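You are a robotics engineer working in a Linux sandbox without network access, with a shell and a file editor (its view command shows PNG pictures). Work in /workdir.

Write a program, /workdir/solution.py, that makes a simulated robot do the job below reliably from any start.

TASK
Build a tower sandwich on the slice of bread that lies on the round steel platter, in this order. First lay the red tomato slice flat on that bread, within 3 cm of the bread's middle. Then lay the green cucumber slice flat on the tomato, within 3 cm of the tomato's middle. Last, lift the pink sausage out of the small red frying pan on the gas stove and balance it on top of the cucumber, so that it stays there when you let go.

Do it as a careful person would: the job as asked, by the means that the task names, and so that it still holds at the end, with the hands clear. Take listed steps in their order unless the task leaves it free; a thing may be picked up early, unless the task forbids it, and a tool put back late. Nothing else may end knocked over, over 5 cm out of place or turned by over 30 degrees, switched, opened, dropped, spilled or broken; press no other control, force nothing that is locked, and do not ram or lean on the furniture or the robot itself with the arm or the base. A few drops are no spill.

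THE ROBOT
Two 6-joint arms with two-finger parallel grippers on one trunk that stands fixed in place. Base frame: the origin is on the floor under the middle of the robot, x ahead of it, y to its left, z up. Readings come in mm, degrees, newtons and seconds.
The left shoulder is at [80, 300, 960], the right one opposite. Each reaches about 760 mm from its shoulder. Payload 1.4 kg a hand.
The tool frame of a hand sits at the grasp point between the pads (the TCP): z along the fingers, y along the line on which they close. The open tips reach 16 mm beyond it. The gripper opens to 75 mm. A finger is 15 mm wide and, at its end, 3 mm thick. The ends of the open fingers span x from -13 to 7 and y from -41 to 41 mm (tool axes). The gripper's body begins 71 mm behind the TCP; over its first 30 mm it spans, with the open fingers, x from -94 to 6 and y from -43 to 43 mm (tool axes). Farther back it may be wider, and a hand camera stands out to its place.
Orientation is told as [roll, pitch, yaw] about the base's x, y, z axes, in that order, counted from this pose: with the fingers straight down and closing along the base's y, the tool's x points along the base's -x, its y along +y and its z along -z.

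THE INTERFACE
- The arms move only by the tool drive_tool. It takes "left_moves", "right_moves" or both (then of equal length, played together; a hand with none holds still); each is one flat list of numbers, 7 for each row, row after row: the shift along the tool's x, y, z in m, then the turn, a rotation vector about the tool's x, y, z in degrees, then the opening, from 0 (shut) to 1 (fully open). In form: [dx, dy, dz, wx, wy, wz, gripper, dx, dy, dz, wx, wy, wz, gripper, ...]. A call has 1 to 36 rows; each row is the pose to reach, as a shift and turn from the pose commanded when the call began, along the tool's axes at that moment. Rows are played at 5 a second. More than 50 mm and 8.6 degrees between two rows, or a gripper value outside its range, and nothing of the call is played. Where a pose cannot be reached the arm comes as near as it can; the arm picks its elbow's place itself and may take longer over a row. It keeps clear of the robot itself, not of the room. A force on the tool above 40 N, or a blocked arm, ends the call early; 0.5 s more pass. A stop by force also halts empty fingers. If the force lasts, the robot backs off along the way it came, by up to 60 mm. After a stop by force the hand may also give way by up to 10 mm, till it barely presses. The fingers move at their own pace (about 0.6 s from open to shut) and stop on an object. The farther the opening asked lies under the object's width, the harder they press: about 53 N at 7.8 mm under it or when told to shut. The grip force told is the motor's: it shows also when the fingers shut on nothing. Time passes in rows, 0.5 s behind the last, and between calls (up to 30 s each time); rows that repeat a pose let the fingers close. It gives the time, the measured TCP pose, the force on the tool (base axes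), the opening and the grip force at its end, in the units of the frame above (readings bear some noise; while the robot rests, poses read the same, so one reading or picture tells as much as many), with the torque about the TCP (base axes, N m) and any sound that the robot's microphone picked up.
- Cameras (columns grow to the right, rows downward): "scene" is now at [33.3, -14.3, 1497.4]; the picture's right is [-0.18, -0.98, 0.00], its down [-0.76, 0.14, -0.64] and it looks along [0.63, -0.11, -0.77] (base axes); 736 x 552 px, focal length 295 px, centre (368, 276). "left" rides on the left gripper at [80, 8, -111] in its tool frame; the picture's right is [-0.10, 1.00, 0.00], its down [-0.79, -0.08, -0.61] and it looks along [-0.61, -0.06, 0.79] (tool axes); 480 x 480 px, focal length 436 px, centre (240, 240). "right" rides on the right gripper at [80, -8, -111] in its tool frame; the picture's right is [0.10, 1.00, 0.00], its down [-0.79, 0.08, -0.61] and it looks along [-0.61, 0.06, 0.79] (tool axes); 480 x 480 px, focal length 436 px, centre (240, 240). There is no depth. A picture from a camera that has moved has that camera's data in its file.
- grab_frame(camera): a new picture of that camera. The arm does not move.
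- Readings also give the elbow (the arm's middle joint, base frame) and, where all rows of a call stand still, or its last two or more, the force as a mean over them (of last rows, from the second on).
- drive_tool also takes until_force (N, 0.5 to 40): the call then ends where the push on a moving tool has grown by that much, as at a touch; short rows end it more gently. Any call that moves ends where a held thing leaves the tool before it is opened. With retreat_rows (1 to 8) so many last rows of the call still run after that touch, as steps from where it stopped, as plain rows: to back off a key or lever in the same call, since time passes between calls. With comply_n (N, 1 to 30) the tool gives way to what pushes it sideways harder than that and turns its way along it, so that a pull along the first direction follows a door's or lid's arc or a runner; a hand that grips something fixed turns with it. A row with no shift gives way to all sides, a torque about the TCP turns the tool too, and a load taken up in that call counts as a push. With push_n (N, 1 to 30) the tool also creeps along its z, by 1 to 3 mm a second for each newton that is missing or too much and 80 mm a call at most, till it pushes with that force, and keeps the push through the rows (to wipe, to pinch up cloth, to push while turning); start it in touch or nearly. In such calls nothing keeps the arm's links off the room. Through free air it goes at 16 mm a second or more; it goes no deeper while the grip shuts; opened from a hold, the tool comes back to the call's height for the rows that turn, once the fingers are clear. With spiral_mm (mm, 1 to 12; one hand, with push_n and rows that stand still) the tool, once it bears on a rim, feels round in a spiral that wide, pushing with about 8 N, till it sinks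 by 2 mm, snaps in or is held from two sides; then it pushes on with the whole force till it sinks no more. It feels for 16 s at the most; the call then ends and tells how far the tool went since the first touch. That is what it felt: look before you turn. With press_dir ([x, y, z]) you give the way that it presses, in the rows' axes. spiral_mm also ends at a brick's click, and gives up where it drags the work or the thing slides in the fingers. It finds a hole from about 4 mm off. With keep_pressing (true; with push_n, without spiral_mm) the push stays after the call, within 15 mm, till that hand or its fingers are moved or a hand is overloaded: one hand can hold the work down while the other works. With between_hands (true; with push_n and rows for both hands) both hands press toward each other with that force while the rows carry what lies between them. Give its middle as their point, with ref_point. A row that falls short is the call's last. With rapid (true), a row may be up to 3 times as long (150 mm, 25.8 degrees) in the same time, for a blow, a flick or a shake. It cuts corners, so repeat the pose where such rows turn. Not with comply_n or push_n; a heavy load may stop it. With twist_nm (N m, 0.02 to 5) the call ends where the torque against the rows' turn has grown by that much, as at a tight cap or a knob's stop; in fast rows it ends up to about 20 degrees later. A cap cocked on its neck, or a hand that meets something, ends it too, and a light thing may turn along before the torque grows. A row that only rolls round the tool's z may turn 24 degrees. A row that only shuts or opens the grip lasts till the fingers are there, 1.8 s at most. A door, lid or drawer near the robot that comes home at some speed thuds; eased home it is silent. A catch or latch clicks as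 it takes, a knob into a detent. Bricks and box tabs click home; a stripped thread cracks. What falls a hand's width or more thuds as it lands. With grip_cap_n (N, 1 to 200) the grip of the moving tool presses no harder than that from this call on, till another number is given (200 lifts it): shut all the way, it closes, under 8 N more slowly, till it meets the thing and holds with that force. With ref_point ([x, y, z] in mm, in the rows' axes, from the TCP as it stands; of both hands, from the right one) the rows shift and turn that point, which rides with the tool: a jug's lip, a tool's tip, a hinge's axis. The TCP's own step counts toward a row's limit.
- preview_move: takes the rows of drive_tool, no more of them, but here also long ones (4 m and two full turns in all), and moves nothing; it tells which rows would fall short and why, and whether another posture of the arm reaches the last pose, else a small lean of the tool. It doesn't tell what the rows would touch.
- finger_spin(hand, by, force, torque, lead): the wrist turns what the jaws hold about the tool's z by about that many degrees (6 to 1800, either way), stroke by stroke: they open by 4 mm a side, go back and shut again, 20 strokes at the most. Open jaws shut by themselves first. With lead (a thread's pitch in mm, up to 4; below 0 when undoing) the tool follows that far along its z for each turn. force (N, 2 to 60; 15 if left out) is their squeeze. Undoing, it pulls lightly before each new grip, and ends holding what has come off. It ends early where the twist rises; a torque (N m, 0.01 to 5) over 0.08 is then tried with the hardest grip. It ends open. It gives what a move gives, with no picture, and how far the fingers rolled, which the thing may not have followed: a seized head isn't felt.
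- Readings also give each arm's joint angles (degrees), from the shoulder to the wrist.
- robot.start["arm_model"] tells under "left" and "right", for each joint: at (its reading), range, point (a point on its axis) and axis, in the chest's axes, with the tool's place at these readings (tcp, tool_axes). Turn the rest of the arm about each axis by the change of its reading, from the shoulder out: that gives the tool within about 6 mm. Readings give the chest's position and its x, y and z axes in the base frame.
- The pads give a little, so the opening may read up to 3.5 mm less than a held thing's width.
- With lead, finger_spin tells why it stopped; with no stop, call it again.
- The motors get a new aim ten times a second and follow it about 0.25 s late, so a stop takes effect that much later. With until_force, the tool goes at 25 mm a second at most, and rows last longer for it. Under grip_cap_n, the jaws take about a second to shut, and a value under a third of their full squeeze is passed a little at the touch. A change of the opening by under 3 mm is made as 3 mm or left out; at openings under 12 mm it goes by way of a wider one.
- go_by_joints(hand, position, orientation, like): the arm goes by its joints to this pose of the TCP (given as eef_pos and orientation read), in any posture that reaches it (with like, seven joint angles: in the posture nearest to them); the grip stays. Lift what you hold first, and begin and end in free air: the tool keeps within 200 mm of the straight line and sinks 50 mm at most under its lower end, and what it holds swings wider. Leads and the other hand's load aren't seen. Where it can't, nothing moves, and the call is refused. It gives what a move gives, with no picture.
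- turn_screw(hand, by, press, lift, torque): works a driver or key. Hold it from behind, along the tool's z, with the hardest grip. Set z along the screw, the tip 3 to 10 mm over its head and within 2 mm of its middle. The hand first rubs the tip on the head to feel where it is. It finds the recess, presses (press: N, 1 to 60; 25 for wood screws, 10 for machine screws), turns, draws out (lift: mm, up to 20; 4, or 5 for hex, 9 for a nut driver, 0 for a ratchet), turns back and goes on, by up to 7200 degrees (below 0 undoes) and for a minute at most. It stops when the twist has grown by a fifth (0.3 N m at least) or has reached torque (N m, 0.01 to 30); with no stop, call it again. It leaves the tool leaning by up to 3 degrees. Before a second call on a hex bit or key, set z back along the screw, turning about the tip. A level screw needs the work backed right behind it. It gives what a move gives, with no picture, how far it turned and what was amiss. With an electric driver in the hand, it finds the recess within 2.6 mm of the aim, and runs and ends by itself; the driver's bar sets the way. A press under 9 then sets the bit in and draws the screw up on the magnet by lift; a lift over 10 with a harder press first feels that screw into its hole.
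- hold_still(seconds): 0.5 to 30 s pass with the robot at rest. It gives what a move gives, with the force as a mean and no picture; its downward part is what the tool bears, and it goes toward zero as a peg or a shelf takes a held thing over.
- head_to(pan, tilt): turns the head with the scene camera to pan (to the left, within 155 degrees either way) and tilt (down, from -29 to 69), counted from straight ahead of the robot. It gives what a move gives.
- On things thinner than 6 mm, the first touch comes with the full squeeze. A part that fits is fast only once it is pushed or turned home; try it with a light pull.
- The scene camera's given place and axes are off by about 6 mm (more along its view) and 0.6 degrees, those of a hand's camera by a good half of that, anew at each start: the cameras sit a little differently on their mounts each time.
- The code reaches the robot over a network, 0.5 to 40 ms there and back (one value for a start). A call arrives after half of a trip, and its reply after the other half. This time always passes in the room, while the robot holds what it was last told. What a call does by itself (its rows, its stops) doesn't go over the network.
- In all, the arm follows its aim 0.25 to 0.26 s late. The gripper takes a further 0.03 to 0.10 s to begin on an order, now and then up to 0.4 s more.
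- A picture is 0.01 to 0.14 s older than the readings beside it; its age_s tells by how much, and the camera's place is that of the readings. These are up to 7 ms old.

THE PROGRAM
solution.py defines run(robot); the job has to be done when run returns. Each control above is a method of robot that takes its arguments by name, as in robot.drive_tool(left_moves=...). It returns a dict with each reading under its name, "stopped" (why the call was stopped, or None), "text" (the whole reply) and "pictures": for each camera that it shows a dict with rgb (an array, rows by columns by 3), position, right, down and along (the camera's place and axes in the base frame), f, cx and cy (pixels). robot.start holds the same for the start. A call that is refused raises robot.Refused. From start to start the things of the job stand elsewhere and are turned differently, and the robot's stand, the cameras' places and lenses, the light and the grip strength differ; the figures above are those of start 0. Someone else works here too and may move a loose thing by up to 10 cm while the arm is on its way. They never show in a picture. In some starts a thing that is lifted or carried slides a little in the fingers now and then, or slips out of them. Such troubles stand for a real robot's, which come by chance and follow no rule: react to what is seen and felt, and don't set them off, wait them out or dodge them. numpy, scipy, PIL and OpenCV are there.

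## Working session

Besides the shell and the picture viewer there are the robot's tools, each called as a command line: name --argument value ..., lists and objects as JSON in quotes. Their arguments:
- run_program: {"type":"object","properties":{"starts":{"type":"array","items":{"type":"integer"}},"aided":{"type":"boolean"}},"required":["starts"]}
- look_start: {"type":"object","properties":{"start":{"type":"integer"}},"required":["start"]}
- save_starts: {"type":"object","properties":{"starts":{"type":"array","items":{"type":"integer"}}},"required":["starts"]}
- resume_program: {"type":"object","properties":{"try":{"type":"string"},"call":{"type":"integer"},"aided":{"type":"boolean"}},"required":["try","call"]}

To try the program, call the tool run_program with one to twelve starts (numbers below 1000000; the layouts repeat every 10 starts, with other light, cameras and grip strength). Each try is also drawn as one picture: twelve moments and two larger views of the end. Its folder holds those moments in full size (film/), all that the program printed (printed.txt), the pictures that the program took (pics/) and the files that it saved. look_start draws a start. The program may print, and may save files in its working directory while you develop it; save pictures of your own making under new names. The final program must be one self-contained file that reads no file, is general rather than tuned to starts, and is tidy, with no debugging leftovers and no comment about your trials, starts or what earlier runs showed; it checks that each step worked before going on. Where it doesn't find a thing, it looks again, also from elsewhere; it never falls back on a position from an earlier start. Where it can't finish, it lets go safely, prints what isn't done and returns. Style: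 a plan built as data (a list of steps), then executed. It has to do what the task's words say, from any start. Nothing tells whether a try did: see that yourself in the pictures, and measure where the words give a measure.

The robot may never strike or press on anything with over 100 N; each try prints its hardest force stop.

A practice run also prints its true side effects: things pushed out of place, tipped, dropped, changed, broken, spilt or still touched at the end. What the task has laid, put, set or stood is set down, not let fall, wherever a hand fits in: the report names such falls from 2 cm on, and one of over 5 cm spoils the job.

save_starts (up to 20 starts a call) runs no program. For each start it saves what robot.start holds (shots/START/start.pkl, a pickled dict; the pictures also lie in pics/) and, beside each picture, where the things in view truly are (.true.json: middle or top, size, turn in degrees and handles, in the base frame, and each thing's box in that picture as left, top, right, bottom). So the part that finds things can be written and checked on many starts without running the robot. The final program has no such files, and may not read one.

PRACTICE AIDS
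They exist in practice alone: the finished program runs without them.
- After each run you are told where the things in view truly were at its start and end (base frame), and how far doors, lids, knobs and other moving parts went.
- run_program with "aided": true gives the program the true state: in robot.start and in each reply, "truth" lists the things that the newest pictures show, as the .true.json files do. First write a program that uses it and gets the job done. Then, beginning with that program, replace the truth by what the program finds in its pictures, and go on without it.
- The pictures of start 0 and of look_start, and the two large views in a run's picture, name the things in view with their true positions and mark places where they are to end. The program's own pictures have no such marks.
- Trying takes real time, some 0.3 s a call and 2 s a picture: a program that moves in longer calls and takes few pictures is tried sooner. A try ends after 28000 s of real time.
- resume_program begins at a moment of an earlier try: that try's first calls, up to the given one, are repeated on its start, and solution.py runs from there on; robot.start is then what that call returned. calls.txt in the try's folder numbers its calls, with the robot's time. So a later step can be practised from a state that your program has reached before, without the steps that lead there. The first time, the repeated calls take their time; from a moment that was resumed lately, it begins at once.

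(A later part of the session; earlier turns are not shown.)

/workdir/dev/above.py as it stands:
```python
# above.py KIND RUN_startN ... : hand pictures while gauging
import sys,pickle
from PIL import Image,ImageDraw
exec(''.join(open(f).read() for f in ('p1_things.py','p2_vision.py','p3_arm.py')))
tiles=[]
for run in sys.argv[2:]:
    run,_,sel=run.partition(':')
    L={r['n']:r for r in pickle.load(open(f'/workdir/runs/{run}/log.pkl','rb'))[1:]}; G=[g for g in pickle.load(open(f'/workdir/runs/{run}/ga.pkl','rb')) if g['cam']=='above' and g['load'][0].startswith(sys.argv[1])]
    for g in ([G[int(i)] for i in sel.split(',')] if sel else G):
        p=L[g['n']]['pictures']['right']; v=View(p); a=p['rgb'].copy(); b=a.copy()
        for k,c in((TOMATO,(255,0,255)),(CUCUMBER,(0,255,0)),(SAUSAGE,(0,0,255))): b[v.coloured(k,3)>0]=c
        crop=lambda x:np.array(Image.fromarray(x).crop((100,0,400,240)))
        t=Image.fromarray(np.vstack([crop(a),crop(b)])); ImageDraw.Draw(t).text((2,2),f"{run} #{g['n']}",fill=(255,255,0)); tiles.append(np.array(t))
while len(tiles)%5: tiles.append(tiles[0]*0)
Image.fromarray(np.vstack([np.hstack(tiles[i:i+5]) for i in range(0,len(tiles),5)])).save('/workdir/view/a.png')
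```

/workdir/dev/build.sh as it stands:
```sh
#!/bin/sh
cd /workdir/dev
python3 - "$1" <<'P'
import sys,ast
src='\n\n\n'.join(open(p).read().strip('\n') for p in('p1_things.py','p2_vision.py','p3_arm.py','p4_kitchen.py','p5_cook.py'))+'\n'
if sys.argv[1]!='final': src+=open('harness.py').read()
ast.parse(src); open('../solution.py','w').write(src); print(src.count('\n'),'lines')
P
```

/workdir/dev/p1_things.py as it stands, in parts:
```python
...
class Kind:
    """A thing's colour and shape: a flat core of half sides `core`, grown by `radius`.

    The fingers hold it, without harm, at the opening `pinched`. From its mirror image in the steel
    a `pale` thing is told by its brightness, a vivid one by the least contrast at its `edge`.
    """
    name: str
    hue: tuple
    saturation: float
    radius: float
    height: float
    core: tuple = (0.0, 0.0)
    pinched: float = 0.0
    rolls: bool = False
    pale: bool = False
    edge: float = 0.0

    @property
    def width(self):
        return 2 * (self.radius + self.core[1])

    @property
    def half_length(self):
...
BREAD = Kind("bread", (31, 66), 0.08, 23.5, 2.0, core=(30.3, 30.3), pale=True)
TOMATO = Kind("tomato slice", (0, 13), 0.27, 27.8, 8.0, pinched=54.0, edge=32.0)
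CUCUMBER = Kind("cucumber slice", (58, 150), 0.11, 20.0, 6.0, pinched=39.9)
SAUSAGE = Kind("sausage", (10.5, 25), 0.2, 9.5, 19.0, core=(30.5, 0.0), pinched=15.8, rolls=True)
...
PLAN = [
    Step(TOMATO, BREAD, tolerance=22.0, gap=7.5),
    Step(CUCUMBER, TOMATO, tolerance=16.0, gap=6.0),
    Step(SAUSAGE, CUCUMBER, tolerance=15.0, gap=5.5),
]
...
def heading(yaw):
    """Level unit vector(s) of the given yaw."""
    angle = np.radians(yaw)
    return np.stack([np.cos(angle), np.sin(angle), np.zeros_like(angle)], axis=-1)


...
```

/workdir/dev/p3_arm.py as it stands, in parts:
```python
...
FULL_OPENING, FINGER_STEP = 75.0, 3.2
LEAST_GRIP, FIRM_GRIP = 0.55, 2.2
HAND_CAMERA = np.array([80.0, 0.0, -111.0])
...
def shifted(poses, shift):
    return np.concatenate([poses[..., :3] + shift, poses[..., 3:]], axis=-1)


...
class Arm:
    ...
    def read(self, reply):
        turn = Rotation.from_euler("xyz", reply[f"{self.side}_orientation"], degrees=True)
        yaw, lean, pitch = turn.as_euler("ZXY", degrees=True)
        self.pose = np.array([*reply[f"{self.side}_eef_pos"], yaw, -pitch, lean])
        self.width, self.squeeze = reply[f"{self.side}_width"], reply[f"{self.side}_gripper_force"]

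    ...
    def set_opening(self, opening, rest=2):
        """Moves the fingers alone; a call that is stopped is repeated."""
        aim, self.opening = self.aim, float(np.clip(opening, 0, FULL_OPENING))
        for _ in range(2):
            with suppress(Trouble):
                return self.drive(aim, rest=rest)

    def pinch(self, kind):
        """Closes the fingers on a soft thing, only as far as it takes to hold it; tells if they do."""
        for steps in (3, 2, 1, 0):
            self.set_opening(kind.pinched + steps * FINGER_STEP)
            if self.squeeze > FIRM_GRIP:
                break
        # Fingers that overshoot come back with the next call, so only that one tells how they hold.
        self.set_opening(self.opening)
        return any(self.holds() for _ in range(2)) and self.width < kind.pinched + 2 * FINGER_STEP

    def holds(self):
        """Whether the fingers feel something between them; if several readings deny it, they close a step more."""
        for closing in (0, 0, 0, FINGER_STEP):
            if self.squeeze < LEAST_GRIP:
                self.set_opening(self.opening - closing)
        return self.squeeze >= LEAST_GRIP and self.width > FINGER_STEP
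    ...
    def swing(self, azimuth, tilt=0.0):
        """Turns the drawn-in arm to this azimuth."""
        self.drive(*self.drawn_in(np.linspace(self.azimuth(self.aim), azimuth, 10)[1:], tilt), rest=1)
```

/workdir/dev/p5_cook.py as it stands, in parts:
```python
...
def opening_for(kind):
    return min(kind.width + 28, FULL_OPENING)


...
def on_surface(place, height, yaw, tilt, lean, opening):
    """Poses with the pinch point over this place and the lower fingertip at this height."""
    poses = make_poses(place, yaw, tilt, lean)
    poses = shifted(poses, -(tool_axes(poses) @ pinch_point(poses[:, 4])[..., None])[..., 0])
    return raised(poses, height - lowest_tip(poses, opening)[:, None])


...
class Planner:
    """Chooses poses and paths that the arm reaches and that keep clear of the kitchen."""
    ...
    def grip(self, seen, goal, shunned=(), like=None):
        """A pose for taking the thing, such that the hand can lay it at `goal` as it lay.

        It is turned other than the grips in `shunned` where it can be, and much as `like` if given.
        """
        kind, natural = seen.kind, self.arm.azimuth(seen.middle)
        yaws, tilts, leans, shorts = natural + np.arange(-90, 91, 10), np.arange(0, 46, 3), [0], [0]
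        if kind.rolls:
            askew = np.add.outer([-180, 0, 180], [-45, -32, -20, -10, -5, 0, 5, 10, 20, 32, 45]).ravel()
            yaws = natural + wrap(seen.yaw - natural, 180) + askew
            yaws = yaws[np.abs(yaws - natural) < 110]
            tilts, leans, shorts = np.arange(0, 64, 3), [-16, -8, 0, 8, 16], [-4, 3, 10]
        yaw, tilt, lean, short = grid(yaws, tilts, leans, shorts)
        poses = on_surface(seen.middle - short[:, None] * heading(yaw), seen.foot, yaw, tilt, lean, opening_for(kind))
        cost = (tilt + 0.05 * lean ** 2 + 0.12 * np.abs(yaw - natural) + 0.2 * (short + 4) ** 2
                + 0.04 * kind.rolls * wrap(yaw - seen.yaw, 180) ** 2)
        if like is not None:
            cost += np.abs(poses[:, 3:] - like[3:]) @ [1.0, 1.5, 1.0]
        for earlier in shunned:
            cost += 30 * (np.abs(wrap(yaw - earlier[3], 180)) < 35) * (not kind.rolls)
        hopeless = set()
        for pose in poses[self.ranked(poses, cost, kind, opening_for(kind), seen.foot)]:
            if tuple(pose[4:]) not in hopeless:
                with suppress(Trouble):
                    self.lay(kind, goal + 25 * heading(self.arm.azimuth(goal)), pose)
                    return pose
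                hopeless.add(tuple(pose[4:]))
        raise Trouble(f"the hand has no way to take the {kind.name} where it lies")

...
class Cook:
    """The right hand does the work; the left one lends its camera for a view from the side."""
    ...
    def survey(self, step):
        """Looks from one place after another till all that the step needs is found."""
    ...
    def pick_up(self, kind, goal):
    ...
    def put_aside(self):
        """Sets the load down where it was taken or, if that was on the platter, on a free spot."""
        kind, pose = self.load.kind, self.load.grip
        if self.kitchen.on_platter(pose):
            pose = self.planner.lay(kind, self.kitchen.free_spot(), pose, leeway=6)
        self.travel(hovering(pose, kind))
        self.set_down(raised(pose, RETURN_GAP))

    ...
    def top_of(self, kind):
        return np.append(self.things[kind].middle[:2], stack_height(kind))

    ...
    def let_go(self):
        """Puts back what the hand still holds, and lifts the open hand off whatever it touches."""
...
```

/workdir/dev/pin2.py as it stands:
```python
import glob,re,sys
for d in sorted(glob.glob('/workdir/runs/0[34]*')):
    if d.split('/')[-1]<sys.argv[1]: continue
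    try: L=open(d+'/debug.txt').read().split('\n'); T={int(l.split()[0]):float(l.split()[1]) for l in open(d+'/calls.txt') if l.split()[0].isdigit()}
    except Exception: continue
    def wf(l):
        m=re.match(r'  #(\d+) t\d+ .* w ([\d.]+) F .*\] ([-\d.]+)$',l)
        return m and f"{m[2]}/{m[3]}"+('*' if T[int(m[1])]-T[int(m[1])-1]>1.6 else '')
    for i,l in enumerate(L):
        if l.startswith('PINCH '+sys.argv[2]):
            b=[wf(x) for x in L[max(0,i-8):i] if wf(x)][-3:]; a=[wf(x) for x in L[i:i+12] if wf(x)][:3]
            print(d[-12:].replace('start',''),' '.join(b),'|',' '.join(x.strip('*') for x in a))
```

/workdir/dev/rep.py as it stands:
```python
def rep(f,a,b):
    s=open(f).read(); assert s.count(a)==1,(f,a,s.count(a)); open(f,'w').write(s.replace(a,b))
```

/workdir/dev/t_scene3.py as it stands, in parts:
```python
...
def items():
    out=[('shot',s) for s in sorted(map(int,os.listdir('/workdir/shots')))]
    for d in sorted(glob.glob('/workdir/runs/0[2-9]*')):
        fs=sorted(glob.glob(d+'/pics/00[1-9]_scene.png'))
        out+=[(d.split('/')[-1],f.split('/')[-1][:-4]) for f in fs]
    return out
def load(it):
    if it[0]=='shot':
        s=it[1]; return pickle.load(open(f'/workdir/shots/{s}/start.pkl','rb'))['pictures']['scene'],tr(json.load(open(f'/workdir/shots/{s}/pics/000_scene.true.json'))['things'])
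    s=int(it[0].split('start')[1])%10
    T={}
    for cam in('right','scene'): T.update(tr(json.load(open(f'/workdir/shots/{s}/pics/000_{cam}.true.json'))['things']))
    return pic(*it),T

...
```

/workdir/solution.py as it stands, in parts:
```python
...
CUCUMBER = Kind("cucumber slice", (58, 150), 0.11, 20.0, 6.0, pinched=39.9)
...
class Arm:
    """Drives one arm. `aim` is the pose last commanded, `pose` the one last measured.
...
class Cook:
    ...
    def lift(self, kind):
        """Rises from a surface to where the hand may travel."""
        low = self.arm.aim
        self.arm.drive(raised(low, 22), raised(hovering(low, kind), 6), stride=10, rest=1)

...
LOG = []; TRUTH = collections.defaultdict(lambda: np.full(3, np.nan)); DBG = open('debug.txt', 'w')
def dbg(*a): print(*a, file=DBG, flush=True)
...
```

```bash
cd /workdir/dev; grep -n -B12 -A14 grip_cap old1/p3_arm.py | cut -c1-160; grep -n "cap" old1/p*.py | cut -c1-160; for r in 023 024 025 026; do ls -d ../runs/${r}_* | tr '\n' ' '; echo; done; d=$(ls -d ../runs/025_* | head -1); tail -25 $d/solution.py | cut -c1-200; cat $d/printed.txt | head -40 | cut -c1-200
```

```text
131-                         Rotation.from_matrix(axes.T @ tool_axes(batch)).as_rotvec(degrees=True),
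132-                         np.full(len(batch), self.opening / FULL_OPENING)]
133-            reply = self.robot.drive_tool(**{f"{self.side}_moves": rows.ravel().tolist()}, **options)
134-            self.read(reply)
135-            self.aim = batch[-1]
136-            if reply["stopped"] or "out of reach" in reply["text"]:
137-                self.aim = self.pose
138-            if reply["stopped"]:
139-                raise Trouble(reply["stopped"].split(";")[0])
140-
141-    def set_opening(self, opening, rest=2):
142-        self.opening = float(np.clip(opening, 0, FULL_OPENING))
143:        self.drive(self.aim, rest=rest, grip_cap_n=GRIP_FORCE)
144-
145-    def descend(self, pose, lowest, has_met):
146-        """Lowers the hand toward this pose in small steps, down to the height `lowest`.
147-
148-        It ends sooner where `has_met` says so of the lags, which are how far the hand stayed above
149-        its aim after each step. Returns how much of the last lag is due to a touch.
150-        """
151-        self.drive(self.aim + raised(pose, 16) - self.pose)
152-        lags = []
153-        while self.pose[2] > lowest + 0.7 and len(lags) < 30:
154-            drift = raised(pose, self.pose[2] - pose[2]) - self.pose
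155-            steering = 0.6 if self.pose[2] > pose[2] + 5 else 0.2
156-            step = np.clip(self.pose[2] - lowest, 1.5, 3.0)
157-            self.drive(raised(self.aim + steering * drift * [1, 1, 0, 0, 0, 0], -step))
old1/p3_arm.py:143:        self.drive(self.aim, rest=rest, grip_cap_n=GRIP_FORCE)
../runs/023_start111 ../runs/023_start114 ../runs/023_start115 ../runs/023_start118 ../runs/023_start119 ../runs/023_start120 
../runs/024_start111 ../runs/024_start119 
../runs/025_start119 
../runs/026_start114 ../runs/026_start115 ../runs/026_start118 ../runs/026_start120 ../runs/026_start122 ../runs/026_start127 
def run(robot):
    def go(w, n=2, **k):
        r = robot.drive_tool(right_moves=[0,0,0,0,0,0,w/75]*n, **k)
        return f"{r['right_width']}/{r['right_gripper_force']}{'!' if r['stopped'] else ''}"
    for cap, ws in ((1.5, (57.5, 56.5, 55.5, 54.5, 56.5)), (3, (55.5, 54.5, 53.5, 55.5)), (200, (55.5, 54.5, 55.5))):
        out = []
        for w in ws:
            go(63, grip_cap_n=cap)
            out.append(f"{w}: " + " ".join(go(w, n, grip_cap_n=cap) for n in (1, 2, 2)))
        print(cap, " | ".join(out))
    go(70)
1.5 57.5: 56.9/0.7 56.9/0.2 56.9/0.3 | 56.5: 57.2/0.3 53.3/0.7! 56.7/0.3 | 55.5: 54.3/9.3 53.0/1.5! 55.1/0.5 | 54.5: 54.3/0.8! 54.3/0.9 54.3/1.1 | 56.5: 56.4/0.3! 56.4/0.2 56.4/0.1
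3 55.5: 54.6/0.3 54.6/0.6 54.6/0.6 | 54.5: 54.1/0.4! 54.1/1.5 54.1/0.9 | 53.5: 51.0/2.5! 53.3/1.7 53.3/1.1 | 55.5: 54.6/0.6 54.6/0.9 54.6/0.7
200 55.5: 55.6/0.5 55.6/0.3 55.6/0.8 | 54.5: 53.0/1.4 53.0/2.0 53.0/1.4 | 55.5: 55.1/1.0! 55.1/0.4 55.1/0.6
```

```bash
cd /workdir/dev; cat > carry.py <<'P'
import glob,re,sys
for d in sorted(glob.glob('/workdir/runs/0[2345]*')):
    if not sys.argv[1]<=d.split('/')[-1]<sys.argv[2]: continue
    try: L=open(d+'/debug.txt').read().split('\n')
    except Exception: continue
    for i,l in enumerate(L):
        if l.startswith('PINCH '+sys.argv[3]+' True'):
            w0=float(l.split()[3]); S=[]
            for x in L[i+1:]:
                m=re.match(r'  #(\d+) t\d+ .* w ([\d.]+) F .*\] ([-\d.]+)$',x)
                if m:
                    if float(m[2])>w0+4: break
                    S.append((float(m[2]),float(m[3])))
            if S and (min(w for w,f in S)<w0-1.2 or (sys.argv[3]=='cuc' and min(f for w,f in S)<1.0)):
                print(d[-12:].replace('start',''),w0,' '.join(f'{w}/{f}' for w,f in S)[:230])
P
echo cuc; python3 carry.py 028 048 cuc; echo tom; python3 carry.py 039 048 tom; echo sau; python3 carry.py 039 048 sau; python3 pin2.py 043 sau | cut -c1-100 | awk 'NR%3==0'
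```

```text
cuc
034_405 40.0 40.0/1.1 40.0/0.7 40.0/1.0 40.0/0.6 40.0/1.1 40.0/1.0 40.0/0.7 40.0/0.9 40.0/0.8 40.0/0.2 37.4/8.8
034_415 40.3 40.3/2.1 39.8/0.1 37.0/0.1
tom
046_481 51.1 51.1/0.1 51.1/0.0 51.1/0.1 51.1/0.0 47.9/0.0 47.9/0.1 47.9/0.0 47.9/0.1 47.9/0.0 44.1/0.0
046_497 51.1 54.0/0.0 54.0/0.1 54.0/0.1 54.0/0.0 51.1/0.1 51.1/0.0 51.1/0.0 51.1/0.0 51.1/0.1 47.4/0.0
046_497 54.4 54.4/0.1 54.4/0.9 54.4/0.7 54.4/0.8 54.4/0.3 54.4/0.5 54.4/0.7 54.4/0.3 54.4/0.6 54.4/0.7 54.4/1.0 54.4/0.3 54.4/0.3 54.4/0.2 54.4/0.1 51.1/2.6
047_511 51.3 50.9/0.1 50.9/0.1 50.9/0.0 50.9/0.1 47.9/0.1 47.9/0.1 47.9/0.1 47.9/0.0 47.9/0.0 44.1/0.0
sau
039_411 12.5 12.3/0.0 12.3/0.0 12.3/0.0 12.3/0.1 8.6/0.0 8.6/0.1 8.6/0.1 8.6/0.0 8.6/0.0 7.0/0.1
039_411 13.0 13.0/0.0 13.0/0.0 13.0/0.1 13.0/0.1 9.8/0.2 9.8/0.1 9.8/0.1 9.8/0.0 9.8/0.0 6.2/0.0
039_411 12.3 12.2/0.0 12.2/0.0 12.2/0.0 12.2/0.1 10.1/0.0 10.1/0.0 10.1/0.0 10.1/0.0 10.1/0.1 5.8/0.1
039_411 15.7 15.7/0.1 15.7/0.0 15.7/0.1 15.7/0.0 12.6/0.1 12.6/0.1 12.6/0.1 12.6/0.0 12.6/0.0 9.1/0.1
044_460 16.0 16.0/0.1 16.0/0.1 16.0/0.2 16.0/0.1 12.8/0.1 12.8/0.0 12.8/0.1 12.8/0.1 12.8/0.0 9.6/0.0
044_460 15.6 15.6/0.1 15.6/0.2 15.6/0.1 15.6/0.0 12.4/0.0 12.4/0.0 12.4/0.0 12.4/0.1 12.4/0.0 9.0/0.0
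043_432 22.1/0.3 19.1/0.7 14.5/2.4 | 14.4/1.5 14.4/1.3 14.4/1.4
043_436 22.1/0.1 19.1/0.6 14.5/2.8* | 14.3/2.4 14.3/1.5 14.3/2.2
043_439 22.1/0.1 19.1/0.7 15.4/2.4 | 15.4/1.5 15.4/1.1 15.4/1.8
043_451 22.0/0.0 17.5/0.8 14.8/2.7 | 14.4/2.4 14.4/1.8 14.4/1.8
044_460 18.6/0.0 15.6/0.2 15.6/0.7 | 15.6/0.1 15.6/0.2 15.6/0.1
044_464 22.5/0.2 19.3/0.9 14.5/2.8* | 14.5/1.5 14.5/2.0 31.5/0.1
044_468 21.9/0.1 18.2/0.7 15.6/1.8 | 15.5/1.9 15.5/1.8 31.5/0.0
044_469 19.4/1.0 15.9/0.0* 14.5/2.6 | 14.2/1.5 14.2/1.6 14.2/1.8
045_475 22.1/0.1 19.0/0.2 14.3/1.9 | 14.3/1.9 14.3/2.1 31.5/0.0
045_475 21.1/0.6 18.5/1.2 14.8/2.9 | 14.8/2.6 14.8/1.8 14.8/2.1
046_483 21.8/0.4 18.1/1.2 15.5/2.3 | 15.5/1.9 15.5/1.1 15.5/1.5
046_488 22.4/0.1 17.1/1.5* 14.3/2.8* | 14.3/2.1 14.3/2.2 14.3/1.6
047_481 18.2/1.4 15.7/1.7 15.7/2.4 | 15.4/2.0 15.4/1.3 15.4/1.5
047_505 19.7/1.0* 14.4/3.4* 14.4/2.6 | 14.2/2.2 14.2/2.1 14.2/1.9
047_514 19.1/0.2 15.4/2.8 15.4/2.5 | 15.3/1.6 15.3/2.1 15.3/1.8
```

```bash
cd /workdir/dev; python3 - <<'P'
from rep import rep
rep('p1_things.py','''    The fingers hold it, without harm, at the opening `pinched`. From its mirror image in the steel
    a `pale` thing is told by its brightness, a vivid one by the least contrast at its `edge`.
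''','''    The fingers hold it, without harm, at the opening `pinched`; a `crisp` thing cracks soon after.
    From its mirror image in the steel a `pale` thing is told by its brightness, a vivid one by the
    least contrast at its `edge`.
''')
rep('p1_things.py','''    rolls: bool = False
''','''    crisp: bool = False
    rolls: bool = False
''')
rep('p1_things.py','pinched=39.9)','pinched=39.9, crisp=True)')
rep('p3_arm.py','''        """Closes the fingers on a soft thing, only as far as it takes to hold it; tells if they do."""
        for steps in (3, 2, 1, 0):
            self.set_opening(kind.pinched + steps * FINGER_STEP)
            if self.squeeze > FIRM_GRIP:
                break
        # Fingers that overshoot come back with the next call, so only that one tells how they hold.
        self.set_opening(self.opening)
''','''        """Closes the fingers on a soft thing, only as far as it takes to hold it; tells if they do.

        A crisp thing would not stand a whole step more, so a weak grip on it is taken anew, a little tighter.
        """
        for pinched in kind.pinched - np.arange(0, FINGER_STEP, 0.5):
            for steps in (3, 2, 1, 0):
                self.set_opening(pinched + steps * FINGER_STEP)
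                if self.squeeze > FIRM_GRIP:
                    break
            # Fingers that overshoot come back with the next call, so only that one tells how they hold.
            self.set_opening(self.opening)
            if self.squeeze > FAIR_GRIP or not kind.crisp:
                break
''')
rep('p3_arm.py','LEAST_GRIP, FIRM_GRIP = 0.55, 2.2','LEAST_GRIP, FAIR_GRIP, FIRM_GRIP = 0.55, 1.8, 2.2')
rep('p5_cook.py','''        poses = on_surface(seen.middle - short[:, None] * heading(yaw), seen.foot, yaw, tilt, lean, opening_for(kind))
''','''        # A slice slips out ahead of tilted fingers unless they take it a little beyond its middle.
        beyond = tilt / 8 * (not kind.rolls) - short
        poses = on_surface(seen.middle + beyond[:, None] * heading(yaw), seen.foot, yaw, tilt, lean, opening_for(kind))
''')
P
./build.sh; cat >> ../solution.py <<'P'

DEEP = [0.]
_grip = Planner.grip
def _dgrip(s, *a, **k):
    p = _grip(s, *a, **k); return shifted(p, DEEP[0] * heading(p[3]))
Planner.grip = _dgrip
def _run(robot):
    cook = Cook(robot); cook.left_arm.swing(cook.PARKED_LEFT)
    for step in PLAN[1:2]:
        k = step.thing
        for d in (0, 6, -6, 9, -9, 0):
            DEEP[0] = d; cook.failed_grips.clear(); ok = True; i0 = len(LOG)
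            try:
                if k not in cook.things: cook.survey(step)
                cook.pick_up(k, cook.top_of(BREAD)); z = TRUTH[k].copy(); w = cook.arm.width, cook.arm.squeeze, cook.arm.opening
                cook.put_aside()
            except Trouble as e:
                ok = False; w = str(e)[-25:]; cook.let_go()
            print(d, ok, w, end='; ')
P
```

```text
1389 lines
```

run_program --starts '[541,544,547,540,552]' --aided true

```text
start 541: the program ran to its end; ended at 240 s after 220 calls; force stops 0; side effects: none; picture: runs/049_start541/film.png
truly, at the start (base frame, mm): slice of tomato middle [452.0, -552.0, 804.0], turned 112.0 degrees; slice of bread middle [468.0, -27.0, 824.0]; slice of cucumber middle [420.0, -220.0, 817.0], turned 180.0 degrees; sausage middle [738.0, -348.0, 903.0]; steel platter middle [468.0, -25.0, 825.0], turned 180.0 degrees; chopping board middle [463.0, -88.0, 807.0], turned 180.0 degrees; drip tray middle [629.0, 46.0, 915.0], turned 180.0 degrees; right press dial middle [611.0, -115.0, 864.0], turned to 0.0 degrees (shut 0.0, open 240.0); left press dial middle [611.0, 150.0, 864.0], turned to 0.0 degrees (shut 0.0, open 240.0); red frying pan middle [651.0, -320.0, 920.0], turned 174.0 degrees
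truly, at the end (base frame, mm): slice of bread middle [469.0, -26.0, 824.0]; slice of cucumber middle [419.0, -221.0, 817.0], turned 180.0 degrees; sausage middle [738.0, -348.0, 903.0]; chopping board middle [463.0, -88.0, 807.0], turned -180.0 degrees; steel platter middle [468.0, -25.0, 825.0], turned 180.0 degrees; right press dial middle [611.0, -115.0, 864.0], turned to 0.0 degrees (shut 0.0, open 240.0); red frying pan middle [651.0, -320.0, 920.0], turned 174.0 degrees; drip tray middle [629.0, 46.0, 915.0], turned 180.0 degrees; gas stove middle [751.0, -429.0, 844.0], turned 180.0 degrees; left press dial middle [611.0, 150.0, 864.0], turned to 0.0 degrees (shut 0.0, open 240.0)
truly, parts that move: right press dial turns from 0 (shut) to 240 (open) degrees: 0 at the start, 0 to 0 on the way, 0 at the end; left press dial turns from 0 (shut) to 240 (open) degrees: 0 at the start, 0 to 0 on the way, 0 at the end; cartridge lever slides from 0 (shut) to 30 (open) mm: 30 at the start, 30 to 30 on the way, 30 at the end; stove knob turns from 0 (shut) to 150 (open) degrees: 0 at the start, 0 to 0 on the way, 0 at the end
0 True (39.8, 3.2, 39.4); 6 True (40.3, 1.9, 39.9); -6 True (39.2, 5.2, 39.9); 9 True (39.2, 5.1, 39.9); -9 True (38.7, 4.9, 39.9); 0 True (39.8, 3.1, 39.4);

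start 544: the program ran to its end; ended at 248 s after 238 calls; force stops 0; side effects: none; picture: runs/049_start544/film.png
truly, at the start (base frame, mm): slice of tomato middle [491.0, -456.0, 804.0], turned -46.0 degrees; slice of bread middle [468.0, 23.0, 824.0]; slice of cucumber middle [420.0, -170.0, 817.0], turned 180.0 degrees; sausage middle [738.0, -298.0, 903.0]; jug lid middle [452.0, -630.0, 980.0], turned 180.0 degrees; steel platter middle [468.0, 25.0, 825.0], turned 180.0 degrees; chopping board middle [463.0, -38.0, 807.0], turned 180.0 degrees; drink jug middle [452.0, -630.0, 883.0], turned 180.0 degrees; drip tray middle [629.0, 96.0, 915.0], turned 180.0 degrees; right press dial middle [611.0, -65.0, 864.0], turned to 0.0 degrees (shut 0.0, open 240.0); stove knob middle [604.0, -525.0, 846.0], turned to 0.0 degrees (shut 0.0, open 150.0); griddle dial middle [553.0, -745.0, 925.0], turned to 0.0 degrees (shut 0.0, open 240.0); cartridge lever middle [605.0, -457.0, 828.0], slid to 30.0 (shut 0.0, open 30.0); steel dish middle [457.0, -805.0, 825.0], turned -160.0 degrees; steel dish middle [458.0, -805.0, 816.0], turned 180.0 degrees; milk pan middle [585.0, -710.0, 1077.0], turned -176.0 degrees
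truly, at the end (base frame, mm): slice of bread middle [469.0, 23.0, 824.0]; slice of cucumber middle [404.0, -144.0, 817.0], turned 179.0 degrees; sausage middle [738.0, -298.0, 903.0]; chopping board middle [463.0, -38.0, 807.0], turned 180.0 degrees; steel platter middle [468.0, 25.0, 825.0], turned 180.0 degrees; right press dial middle [611.0, -65.0, 864.0], turned to 0.0 degrees (shut 0.0, open 240.0); red frying pan middle [651.0, -270.0, 920.0], turned 174.0 degrees; drip tray middle [629.0, 96.0, 915.0], turned 180.0 degrees; gas stove middle [751.0, -379.0, 844.0], turned 180.0 degrees; left press dial middle [611.0, 200.0, 864.0], turned to 0.0 degrees (shut 0.0, open 240.0); stove knob middle [604.0, -525.0, 846.0], turned to 0.0 degrees (shut 0.0, open 150.0)
truly, parts that move: right press dial turns from 0 (shut) to 240 (open) degrees: 0 at the start, 0 to 0 on the way, 0 at the end; stove knob turns from 0 (shut) to 150 (open) degrees: 0 at the start, 0 to 0 on the way, 0 at the end; griddle dial turns from 0 (shut) to 240 (open) degrees: 0 at the start, 0 to 0 on the way, 0 at the end; cartridge lever slides from 0 (shut) to 30 (open) mm: 30 at the start, 30 to 30 on the way, 30 at the end; left press dial turns from 0 (shut) to 240 (open) degrees: 0 at the start, 0 to 0 on the way, 0 at the end
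0 True (39.8, 3.2, 39.4); 6 True (40.2, 1.8, 39.9); -6 True (38.9, 6.1, 39.9); 9 True (40.4, 2.4, 39.9); -9 True (38.9, 2.7, 38.9); 0 True (40.4, 2.8, 39.9);

start 547: the program ran to its end; ended at 330 s after 296 calls; force stops 0; side effects: cucumber broken; picture: runs/049_start547/film.png
truly, at the start (base frame, mm): slice of tomato middle [473.0, -439.0, 804.0], turned 19.0 degrees; slice of bread middle [418.0, 23.0, 824.0]; slice of cucumber middle [370.0, -170.0, 817.0], turned 180.0 degrees; steel platter middle [418.0, 25.0, 825.0], turned 180.0 degrees; chopping board middle [413.0, -38.0, 807.0], turned 180.0 degrees; drip tray middle [579.0, 96.0, 915.0], turned 180.0 degrees; right press dial middle [561.0, -65.0, 864.0], turned to 0.0 degrees (shut 0.0, open 240.0); red frying pan middle [601.0, -270.0, 920.0], turned 174.0 degrees; slice of bread middle [668.0, 163.0, 1004.0]; cartridge lever middle [555.0, -457.0, 828.0], slid to 30.0 (shut 0.0, open 30.0)
truly, at the end (base frame, mm): slice of tomato middle [473.0, -439.0, 804.0], turned 19.0 degrees; slice of bread middle [419.0, 23.0, 824.0]; slice of cucumber middle [362.0, -178.0, 817.0], turned 174.0 degrees; sausage middle [688.0, -298.0, 903.0]; chopping board middle [413.0, -38.0, 807.0], turned -180.0 degrees; steel platter middle [418.0, 25.0, 825.0], turned -180.0 degrees; right press dial middle [561.0, -65.0, 864.0], turned to 0.0 degrees (shut 0.0, open 240.0); red frying pan middle [601.0, -270.0, 920.0], turned 174.0 degrees; drip tray middle [579.0, 96.0, 915.0], turned 180.0 degrees; gas stove middle [701.0, -379.0, 844.0], turned 180.0 degrees; left press dial middle [561.0, 200.0, 864.0], turned to 0.0 degrees (shut 0.0, open 240.0)
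truly, parts that move: right press dial turns from 0 (shut) to 240 (open) degrees: 0 at the start, 0 to 0 on the way, 0 at the end; cartridge lever slides from 0 (shut) to 30 (open) mm: 30 at the start, 30 to 30 on the way, 30 at the end; stove knob turns from 0 (shut) to 150 (open) degrees: 0 at the start, 0 to 0 on the way, 0 at the end; left press dial turns from 0 (shut) to 240 (open) degrees: 0 at the start, 0 to 0 on the way, 0 at the end
0 True (39.0, 6.7, 39.9); 6 True (36.8, 3.9, 38.4); -6 True (40.3, 2.1, 39.9); 9 False ose on the cucumber slice; -9 True (40.0, 2.2, 39.9); 0 True (36.5, 0.6, 36.9);

start 540: the program ran to its end; ended at 280 s after 260 calls; force stops 0; side effects: none; picture: runs/049_start540/film.png
truly, at the start (base frame, mm): slice of tomato middle [410.0, -439.0, 804.0], turned 165.0 degrees; slice of bread middle [468.0, -27.0, 824.0]; slice of cucumber middle [420.0, -220.0, 817.0], turned 180.0 degrees; sausage middle [738.0, -348.0, 903.0]; steel platter middle [468.0, -25.0, 825.0], turned 180.0 degrees; jug lid middle [452.0, -680.0, 980.0], turned 180.0 degrees; chopping board middle [463.0, -88.0, 807.0], turned 180.0 degrees; drink jug middle [452.0, -680.0, 883.0], turned 180.0 degrees; drip tray middle [629.0, 46.0, 915.0], turned 180.0 degrees; right press dial middle [611.0, -115.0, 864.0], turned to 0.0 degrees (shut 0.0, open 240.0); stove knob middle [604.0, -575.0, 846.0], turned to 0.0 degrees (shut 0.0, open 150.0); cartridge lever middle [605.0, -507.0, 828.0], slid to 30.0 (shut 0.0, open 30.0); griddle dial middle [553.0, -795.0, 925.0], turned to 0.0 degrees (shut 0.0, open 240.0)
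truly, at the end (base frame, mm): slice of tomato middle [410.0, -439.0, 804.0], turned 165.0 degrees; slice of bread middle [468.0, -27.0, 824.0]; slice of cucumber middle [419.0, -209.0, 817.0], turned -169.0 degrees; sausage middle [738.0, -348.0, 903.0]; chopping board middle [463.0, -88.0, 807.0], turned 180.0 degrees; steel platter middle [468.0, -25.0, 825.0], turned 180.0 degrees; right press dial middle [611.0, -115.0, 864.0], turned to 0.0 degrees (shut 0.0, open 240.0); red frying pan middle [651.0, -320.0, 920.0], turned 174.0 degrees; drip tray middle [629.0, 46.0, 915.0], turned 180.0 degrees; gas stove middle [751.0, -429.0, 844.0], turned 180.0 degrees; left press dial middle [611.0, 150.0, 864.0], turned to 0.0 degrees (shut 0.0, open 240.0)
truly, parts that move: right press dial turns from 0 (shut) to 240 (open) degrees: 0 at the start, 0 to 0 on the way, 0 at the end; stove knob turns from 0 (shut) to 150 (open) degrees: 0 at the start, 0 to 0 on the way, 0 at the end; cartridge lever slides from 0 (shut) to 30 (open) mm: 30 at the start, 30 to 30 on the way, 30 at the end; griddle dial turns from 0 (shut) to 240 (open) degrees: 0 at the start, 0 to 0 on the way, 0 at the end; left press dial turns from 0 (shut) to 240 (open) degrees: 0 at the start, 0 to 0 on the way, 0 at the end
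0 True (39.1, 5.6, 39.9); 6 True (39.1, 5.9, 39.9); -6 True (39.1, 5.9, 39.9); 9 True (39.1, 5.7, 39.9); -9 False ose on the cucumber slice; 0 True (40.3, 2.5, 39.9);

start 552: the program ran to its end; ended at 257 s after 230 calls; force stops 0; side effects: none; picture: runs/049_start552/film.png
truly, at the start (base frame, mm): slice of tomato middle [363.0, -488.0, 804.0], turned 42.0 degrees; slice of bread middle [368.0, -27.0, 824.0]; slice of cucumber middle [320.0, -220.0, 817.0], turned 180.0 degrees; sausage middle [638.0, -348.0, 903.0]; steel platter middle [368.0, -25.0, 825.0], turned 180.0 degrees; jug lid middle [352.0, -680.0, 980.0], turned 180.0 degrees; chopping board middle [363.0, -88.0, 807.0], turned 180.0 degrees; drink jug middle [352.0, -680.0, 883.0], turned 180.0 degrees; drip tray middle [529.0, 46.0, 915.0], turned 180.0 degrees; left press dial middle [511.0, 150.0, 864.0], turned to 0.0 degrees (shut 0.0, open 240.0); right press dial middle [511.0, -115.0, 864.0], turned to 0.0 degrees (shut 0.0, open 240.0); stove knob middle [504.0, -575.0, 846.0], turned to 0.0 degrees (shut 0.0, open 150.0); cartridge lever middle [505.0, -507.0, 828.0], slid to 30.0 (shut 0.0, open 30.0); griddle dial middle [453.0, -795.0, 925.0], turned to 0.0 degrees (shut 0.0, open 240.0); milk pan middle [485.0, -760.0, 1077.0], turned -176.0 degrees; steel dish middle [357.0, -855.0, 825.0], turned -160.0 degrees
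truly, at the end (base frame, mm): slice of tomato middle [363.0, -488.0, 804.0], turned 42.0 degrees; slice of bread middle [369.0, -26.0, 824.0]; slice of cucumber middle [323.0, -224.0, 817.0], turned -178.0 degrees; sausage middle [638.0, -348.0, 903.0]; chopping board middle [363.0, -88.0, 807.0], turned 180.0 degrees; steel platter middle [368.0, -25.0, 825.0], turned 180.0 degrees; right press dial middle [511.0, -115.0, 864.0], turned to 0.0 degrees (shut 0.0, open 240.0); red frying pan middle [551.0, -320.0, 920.0], turned 174.0 degrees; drip tray middle [529.0, 46.0, 915.0], turned 180.0 degrees; gas stove middle [651.0, -429.0, 844.0], turned 180.0 degrees; left press dial middle [511.0, 150.0, 864.0], turned to 0.0 degrees (shut 0.0, open 240.0); right counter drawer middle [404.0, 647.0, 676.0], slid to 0.0 (shut 0.0, open 380.0)
truly, parts that move: left press dial turns from 0 (shut) to 240 (open) degrees: 0 at the start, 0 to 0 on the way, 0 at the end; right press dial turns from 0 (shut) to 240 (open) degrees: 0 at the start, 0 to 0 on the way, 0 at the end; stove knob turns from 0 (shut) to 150 (open) degrees: 0 at the start, 0 to 0 on the way, 0 at the end; cartridge lever slides from 0 (shut) to 30 (open) mm: 30 at the start, 30 to 30 on the way, 30 at the end; griddle dial turns from 0 (shut) to 240 (open) degrees: 0 at the start, 0 to 0 on the way, 0 at the end; right counter drawer slides from 0 (shut) to 380 (open) mm: 0 at the start, 0 to 0 on the way, 0 at the end
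0 True (40.3, 2.2, 39.9); 6 True (39.0, 5.7, 39.9); -6 True (40.3, 2.3, 39.9); 9 True (39.0, 2.5, 38.9); -9 True (40.3, 2.1, 39.9); 0 True (39.0, 6.6, 39.9);
```

```bash
cd /workdir/dev; cat > pin4.py <<'P'
import re,sys
for run in sys.argv[1:]:
    L=open(f'/workdir/runs/{run}/debug.txt').read().split('\n'); T={int(l.split()[0]):float(l.split()[1]) for l in open(f'/workdir/runs/{run}/calls.txt') if l.split()[0].isdigit()}
    for i,l in enumerate(L):
        if l.startswith('PINCH cuc'):
            j=max(k for k in range(i) if L[k].startswith('DOWN')); out=[]
            for x in L[j:i]:
                m=re.match(r'  #(\d+) t\d+ .* w ([\d.]+) F .*\] ([-\d.]+)$',x)
                if m and float(m[2])<42: out.append(f'{m[2]}/{m[3]}'+('*' if T[int(m[1])]-T[int(m[1])-1]>1.6 else ''))
                elif m and out and out[-1]!='|': out.append('|')
                if '!!' in x: out.append('!')
            print(run[-3:],' '.join(out), l[l.index('moved'):])
P
python3 pin4.py 049_start547 049_start540 049_start544 049_start541 049_start552
```

```text
547 ! 39.0/6.3 39.0/6.3 39.0/6.4 moved [ 0. -1.  0.]
547 40.0/0.1 39.7/0.0 | 39.7/0.0 39.7/0.1 | 41.6/0.0 ! 39.0/1.4 39.0/1.4 39.0/1.8 | 41.6/0.0 36.8/4.1 36.8/3.5 moved [-2. -1.  0.]
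547 40.3/2.7 40.3/2.6 moved [ 2. -2.  0.]
547 40.3/0.1 40.3/0.3 | 39.0/0.1 39.0/0.2 | 39.0/0.0 39.0/0.0 | 38.1/0.0 38.1/0.1 | 41.0/0.0 38.1/0.0 38.1/0.0 | 40.6/0.0 37.8/0.1 37.8/0.1 | 39.7/0.0 36.8/0.0 36.8/0.1 36.8/0.0 36.8/0.1 36.8/0.1 33.6/0.0 33.6/0.2 33.6/0.0 33.6/0.1 30.7/0.0 moved [-7. -3.  0.]
547 ! 40.0/3.0 40.0/3.0 40.0/2.6 moved [ 2. -2.  0.]
547 ! 39.4/0.1 39.4/0.0 | 39.4/0.0 39.4/0.2 | 39.4/0.0 39.4/0.0 | 41.0/0.1 38.1/0.0 38.1/0.0 | 41.0/0.1 37.8/0.0 37.8/0.1 | 40.6/0.1 37.8/0.0 37.8/0.0 | 40.3/0.0 36.5/0.1 36.5/0.4 36.5/0.7 moved [-1.  0.  0.]
540 ! 39.1/6.6 39.1/6.6 39.1/5.7 moved [-1.  1.  0.]
540 ! 39.1/5.9 39.1/5.9 39.1/6.1 moved [-2.  2.  0.]
540 ! 39.1/5.7 39.1/5.7 39.1/5.6 moved [-2.  3.  0.]
540 ! 39.1/5.4 39.1/5.4 39.1/5.8 moved [-4.  4.  0.]
540 40.3/0.1 40.3/0.3 | 39.1/0.1 39.1/0.5 | 39.1/0.1 39.1/0.1 | 38.1/0.1 38.1/0.0 | 40.9/0.1 38.1/0.0 38.1/0.1 | 40.9/0.1 37.8/0.1 37.8/0.1 | 40.0/0.1 36.9/0.0 36.9/0.0 36.9/0.0 36.9/0.0 36.9/0.2 33.8/0.0 33.8/0.1 33.8/0.1 33.8/0.0 30.7/0.0 moved [5. 5. 0.]
540 40.3/2.4 40.3/3.0 moved [-1.  0.  0.]
544 40.4/2.1 40.4/1.8 | 39.8/2.7 39.8/2.7 moved [-4.  4.  0.]
544 40.2/1.6 40.2/2.1 moved [-5.  6.  0.]
544 ! 38.9/6.2 38.9/6.2 38.9/6.4 moved [-2.  4.  0.]
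544 40.4/2.7 40.4/2.7 moved [-4.  6.  0.]
544 40.4/0.3 40.4/0.3 | ! 39.4/1.2 39.4/1.2 39.4/1.8 | ! 38.9/2.9 38.9/2.9 38.9/3.0 moved [-2.  5.  0.]
544 40.4/3.1 40.4/3.0 moved [-3.  5.  0.]
541 40.3/2.0 40.3/1.8 | 39.8/3.4 39.8/3.0 moved [-1.  1.  0.]
541 40.3/1.7 40.3/2.0 moved [0. 0. 0.]
541 ! 39.2/6.1 39.2/6.1 39.2/5.5 moved [0. 0. 0.]
541 ! 39.2/5.3 39.2/5.3 39.2/5.5 moved [0. 0. 0.]
541 38.7/5.6 38.7/5.6 moved [0. 1. 0.]
541 40.3/2.5 40.3/1.4 | 39.8/3.8 39.8/3.2 moved [0. 0. 0.]
552 40.3/2.6 40.3/2.0 moved [ 2. -1.  0.]
552 39.0/5.6 39.0/6.0 moved [0. 0. 0.]
552 40.3/2.2 40.3/2.8 moved [1. 0. 0.]
552 40.3/0.2 40.3/0.2 | 39.5/1.9 39.5/1.3 | ! 39.0/3.1 39.0/3.1 39.0/2.0 moved [ 0. -2.  0.]
552 40.3/2.2 40.3/2.8 moved [1. 0. 0.]
552 ! 39.0/6.4 39.0/6.4 39.0/5.8 moved [ 1. -1.  0.]
```

```bash
cd /workdir/dev; cat > pin5.py <<'P'
import re,sys,pickle,glob
for d in sorted(glob.glob('/workdir/runs/04[3-9]*')+glob.glob('/workdir/runs/05*')):
    if d.split('/')[-1]<sys.argv[1]: continue
    L=open(d+'/debug.txt').read().split('\n'); R=None
    for i,l in enumerate(L):
        if l.startswith('PINCH cuc'):
            j=max(k for k in range(i) if L[k].startswith('DOWN'))
            ns=[int(m[1]) for x in L[j:i] for m in [re.match(r' *#(\d+) ',x)] if m]
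            R=R or {r['n']:r for r in pickle.load(open(d+'/log.pkl','rb'))[1:]}
            ns=[n for n in ns if R[n]['right_width']<44.5][:4]
            print(d[-12:].replace('start',''),'  '.join(f"{R[n]['right_width']}/{R[n]['right_gripper_force']} {R[n]['t']-R[n-1]['t']:.1f}s{'!r'+R[n]['stopped'][15] if R[n]['stopped'] else ''}" for n in ns))
P
python3 pin5.py 048
```

```text
048_511 43.3/0.1 1.1s  39.9/2.9 1.5s!r3  39.9/2.9 1.1s  39.9/2.9 1.1s
048_511 42.9/0.0 1.1s  39.1/6.3 0.9s!r3  39.1/6.5 1.1s  39.1/6.5 1.1s
048_511 42.9/0.3 1.1s  39.1/5.3 0.9s!r3  39.1/5.7 1.1s  39.1/5.7 1.1s
048_511 42.9/0.1 1.2s  39.1/6.2 0.8s!r3  39.1/5.8 1.1s  39.1/5.8 1.1s
048_511 42.9/0.0 1.1s  39.9/0.0 1.1s  39.9/0.0 1.1s  39.9/0.1 1.2s
048_530 42.8/0.0 1.1s  40.2/2.2 1.1s  40.3/2.1 1.2s
048_530 43.3/0.3 1.1s  40.3/0.3 1.1s  40.2/0.3 1.1s  40.2/0.1 1.1s
048_530 43.1/0.0 1.1s  40.2/0.3 1.1s  40.0/0.2 1.1s  40.0/0.1 1.1s
048_530 43.0/0.0 1.1s  38.4/9.6 1.3s!r3  38.4/10.0 1.1s  38.4/10.0 1.1s
048_530 43.3/0.0 1.1s  39.1/5.2 1.0s!r3  39.2/5.1 1.1s  39.2/5.1 1.1s
048_531 43.2/0.2 1.1s  39.0/6.1 1.0s!r3  39.0/5.4 1.1s  39.0/5.4 1.1s
048_531 43.0/0.0 1.1s  39.2/6.1 1.1s  39.2/6.2 1.1s
048_531 43.0/0.3 1.1s  39.5/0.0 1.6s!r3  39.5/0.1 1.2s  39.5/0.1 1.1s
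048_531 42.5/0.0 1.2s  39.5/0.0 1.1s  39.5/0.1 1.1s  39.5/0.0 1.1s
048_531 42.8/0.1 1.1s  39.8/0.5 1.1s  39.8/0.1 1.1s  39.8/0.1 1.2s
048_532 42.9/0.0 1.2s  38.2/9.4 1.1s!r3  38.2/9.4 1.1s  38.2/9.4 1.1s
048_532 43.2/0.0 1.1s  39.0/6.0 1.5s!r3  39.0/5.6 1.1s  39.0/5.6 1.1s
048_532 42.9/0.0 1.2s  40.0/1.2 1.1s  40.0/1.9 1.2s
048_532 42.9/0.1 1.1s  40.3/2.1 1.2s  40.3/2.5 1.1s
048_532 43.4/0.0 1.2s  39.0/5.8 0.9s!r3  38.7/5.0 1.1s  38.7/5.0 1.1s
048_534 43.2/0.0 1.1s  39.3/5.9 1.1s  39.0/6.0 1.2s
048_534 43.2/0.1 1.1s  39.0/6.0 1.1s  39.0/5.9 1.2s
048_534 43.2/0.6 1.1s  40.2/0.0 1.1s  40.2/0.0 1.2s  40.2/0.2 1.1s
048_534 42.9/0.0 1.1s  39.0/6.1 1.0s!r3  39.0/6.4 1.1s  39.0/6.4 1.1s
048_534 42.9/0.1 1.1s  39.9/0.2 0.9s!r3  39.9/0.2 1.2s  39.9/0.1 1.1s
048_537 43.7/0.3 1.1s  39.9/2.3 1.0s!r3  39.9/2.7 1.1s  39.9/2.7 1.1s
048_537 42.9/0.4 1.1s  39.5/0.1 1.0s!r3  39.5/0.0 1.1s  39.5/0.0 1.1s
048_537 42.6/0.3 1.1s  39.5/0.1 1.2s  39.5/0.3 1.1s  39.5/0.1 1.1s
048_537 42.6/0.0 1.1s  39.9/0.5 1.1s  39.5/0.3 1.1s  39.5/0.2 1.1s
048_537 42.9/0.1 1.1s  40.3/0.7 1.1s  40.3/0.5 1.1s  40.3/0.0 1.1s
049_540 43.1/0.1 1.2s  39.1/6.0 0.9s!r3  39.1/6.6 1.1s  39.1/6.6 1.1s
049_540 43.1/0.1 1.2s  39.1/6.1 0.9s!r3  39.1/5.9 1.1s  39.1/5.9 1.1s
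049_540 43.1/0.1 1.1s  39.1/5.5 1.0s!r3  39.1/5.7 1.1s  39.1/5.7 1.1s
049_540 43.1/0.0 1.1s  39.1/5.7 0.7s!r2  39.1/5.4 1.1s  39.1/5.4 1.1s
049_540 43.1/0.2 1.1s  40.3/0.1 1.1s  40.3/0.3 1.2s  42.2/0.1 1.1s
049_540 42.8/0.2 1.1s  40.3/2.4 1.1s  40.3/3.0 1.1s
049_541 42.9/0.0 1.2s  40.3/2.0 1.1s  40.3/1.8 1.1s  42.2/0.0 1.1s
049_541 42.9/0.2 1.1s  40.3/1.7 1.1s  40.3/2.0 1.1s
049_541 43.1/0.0 1.1s  39.2/5.2 0.9s!r3  39.2/6.1 1.2s  39.2/6.1 1.2s
049_541 43.1/0.0 1.1s  39.2/5.7 0.9s!r3  39.2/5.3 1.1s  39.2/5.3 1.1s
049_541 43.1/0.1 1.2s  38.7/5.6 1.1s  38.7/5.6 1.1s
049_541 42.9/0.2 1.2s  40.3/2.5 1.1s  40.3/1.4 1.1s  42.2/0.1 1.2s
049_544 42.9/0.1 1.2s  40.4/2.1 1.1s  40.4/1.8 1.1s  42.3/0.1 1.2s
049_544 42.8/0.0 1.2s  40.2/1.6 1.1s  40.2/2.1 1.1s
049_544 43.2/0.2 1.1s  38.9/6.4 1.5s!r3  38.9/6.2 1.1s  38.9/6.2 1.1s
049_544 42.8/0.1 1.1s  40.4/2.7 1.1s  40.4/2.7 1.1s
049_544 43.2/0.3 1.1s  40.4/0.3 1.1s  40.4/0.3 1.2s  42.3/0.0 1.1s
049_544 42.8/0.0 1.1s  40.4/3.1 1.1s  40.4/3.0 1.1s
049_547 43.2/0.1 1.1s  39.0/6.1 0.9s!r3  39.0/6.3 1.2s  39.0/6.3 1.2s
049_547 42.9/0.1 1.1s  40.0/0.1 1.2s  39.7/0.0 1.1s  42.9/0.0 1.1s
049_547 42.9/0.6 1.1s  40.3/2.7 1.1s  40.3/2.6 1.2s
049_547 43.2/0.4 1.1s  40.3/0.1 1.1s  40.3/0.3 1.2s  42.2/0.0 1.2s
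049_547 43.5/0.0 1.2s  40.0/2.6 1.0s!r3  40.0/3.0 1.1s  40.0/3.0 1.1s
049_547 42.9/0.1 1.2s  39.4/0.0 1.4s!r3  39.4/0.1 1.2s  39.4/0.0 1.1s
049_552 42.9/0.2 1.1s  40.3/2.6 1.1s  40.3/2.0 1.1s
049_552 43.4/0.0 1.2s  39.0/5.6 1.1s  39.0/6.0 1.1s
049_552 42.9/0.1 1.1s  40.3/2.2 1.1s  40.3/2.8 1.1s
049_552 43.2/0.0 1.1s  40.3/0.2 1.1s  40.3/0.2 1.1s  42.4/0.0 1.2s
049_552 42.9/0.0 1.1s  40.3/2.2 1.1s  40.3/2.8 1.1s
049_552 43.2/0.1 1.1s  39.0/6.3 0.9s!r3  39.0/6.4 1.1s  39.0/6.4 1.1s
```

```bash
cd /workdir/dev; ./build.sh; cat >> ../solution.py <<'P'

class Done(Exception): pass
def _pinch(arm, kind):
    R = collections.defaultdict(list)
    def go(ws, dz=0, **k):
        rows = []
        for i, w in enumerate(ws): rows += [0, 0, dz * (i < len(ws) - 1), 0, 0, 0, w / 75]
        r = arm.robot.drive_tool(right_moves=rows, **k)
        return f"{r['right_width']}/{r['right_gripper_force']:.0f}{'!' if r['stopped'] else ''}"
    S = {'B40.3': (43.5, [40.3] * 3, 0), 'C40.7': (43.9, [40.7] * 3, 0), 'D1row': (43.1, [39.9], 0), 'Emove': (43.1, [39.9] * 4, -0.0008),
         'F5mm': (44.9, [39.9] * 3, 0), 'G3.0': (42.9, [39.9] * 3, 0), 'Hramp': (43.1, list(np.linspace(43.1, 39.9, 9)[1:]), 0), 'A': (43.1, [39.9] * 3, 0)}
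    go([52] * 2)
    for n in range(7):
        for name, (w0, ws, dz) in S.items():
            go([w0 + 3.3] * 2); a = go([w0] * 3); b = go(ws, dz); c = go(ws[-1:] * 3)
            R[name].append(b + ('' if b.split('/')[0] == c.split('/')[0] and '!' not in c else '>' + c))
    for name, r in R.items(): dbg('EXP', name, ' '.join(r))
    go([60] * 2); arm.opening = 60
    raise Done
Arm.pinch = _pinch
def _run(robot):
    cook = Cook(robot); cook.left_arm.swing(cook.PARKED_LEFT)
    cook.survey(PLAN[1])
    try: cook.pick_up(CUCUMBER, cook.top_of(BREAD))
    except Done: cook.lift(CUCUMBER)
P
```

```text
1389 lines
```

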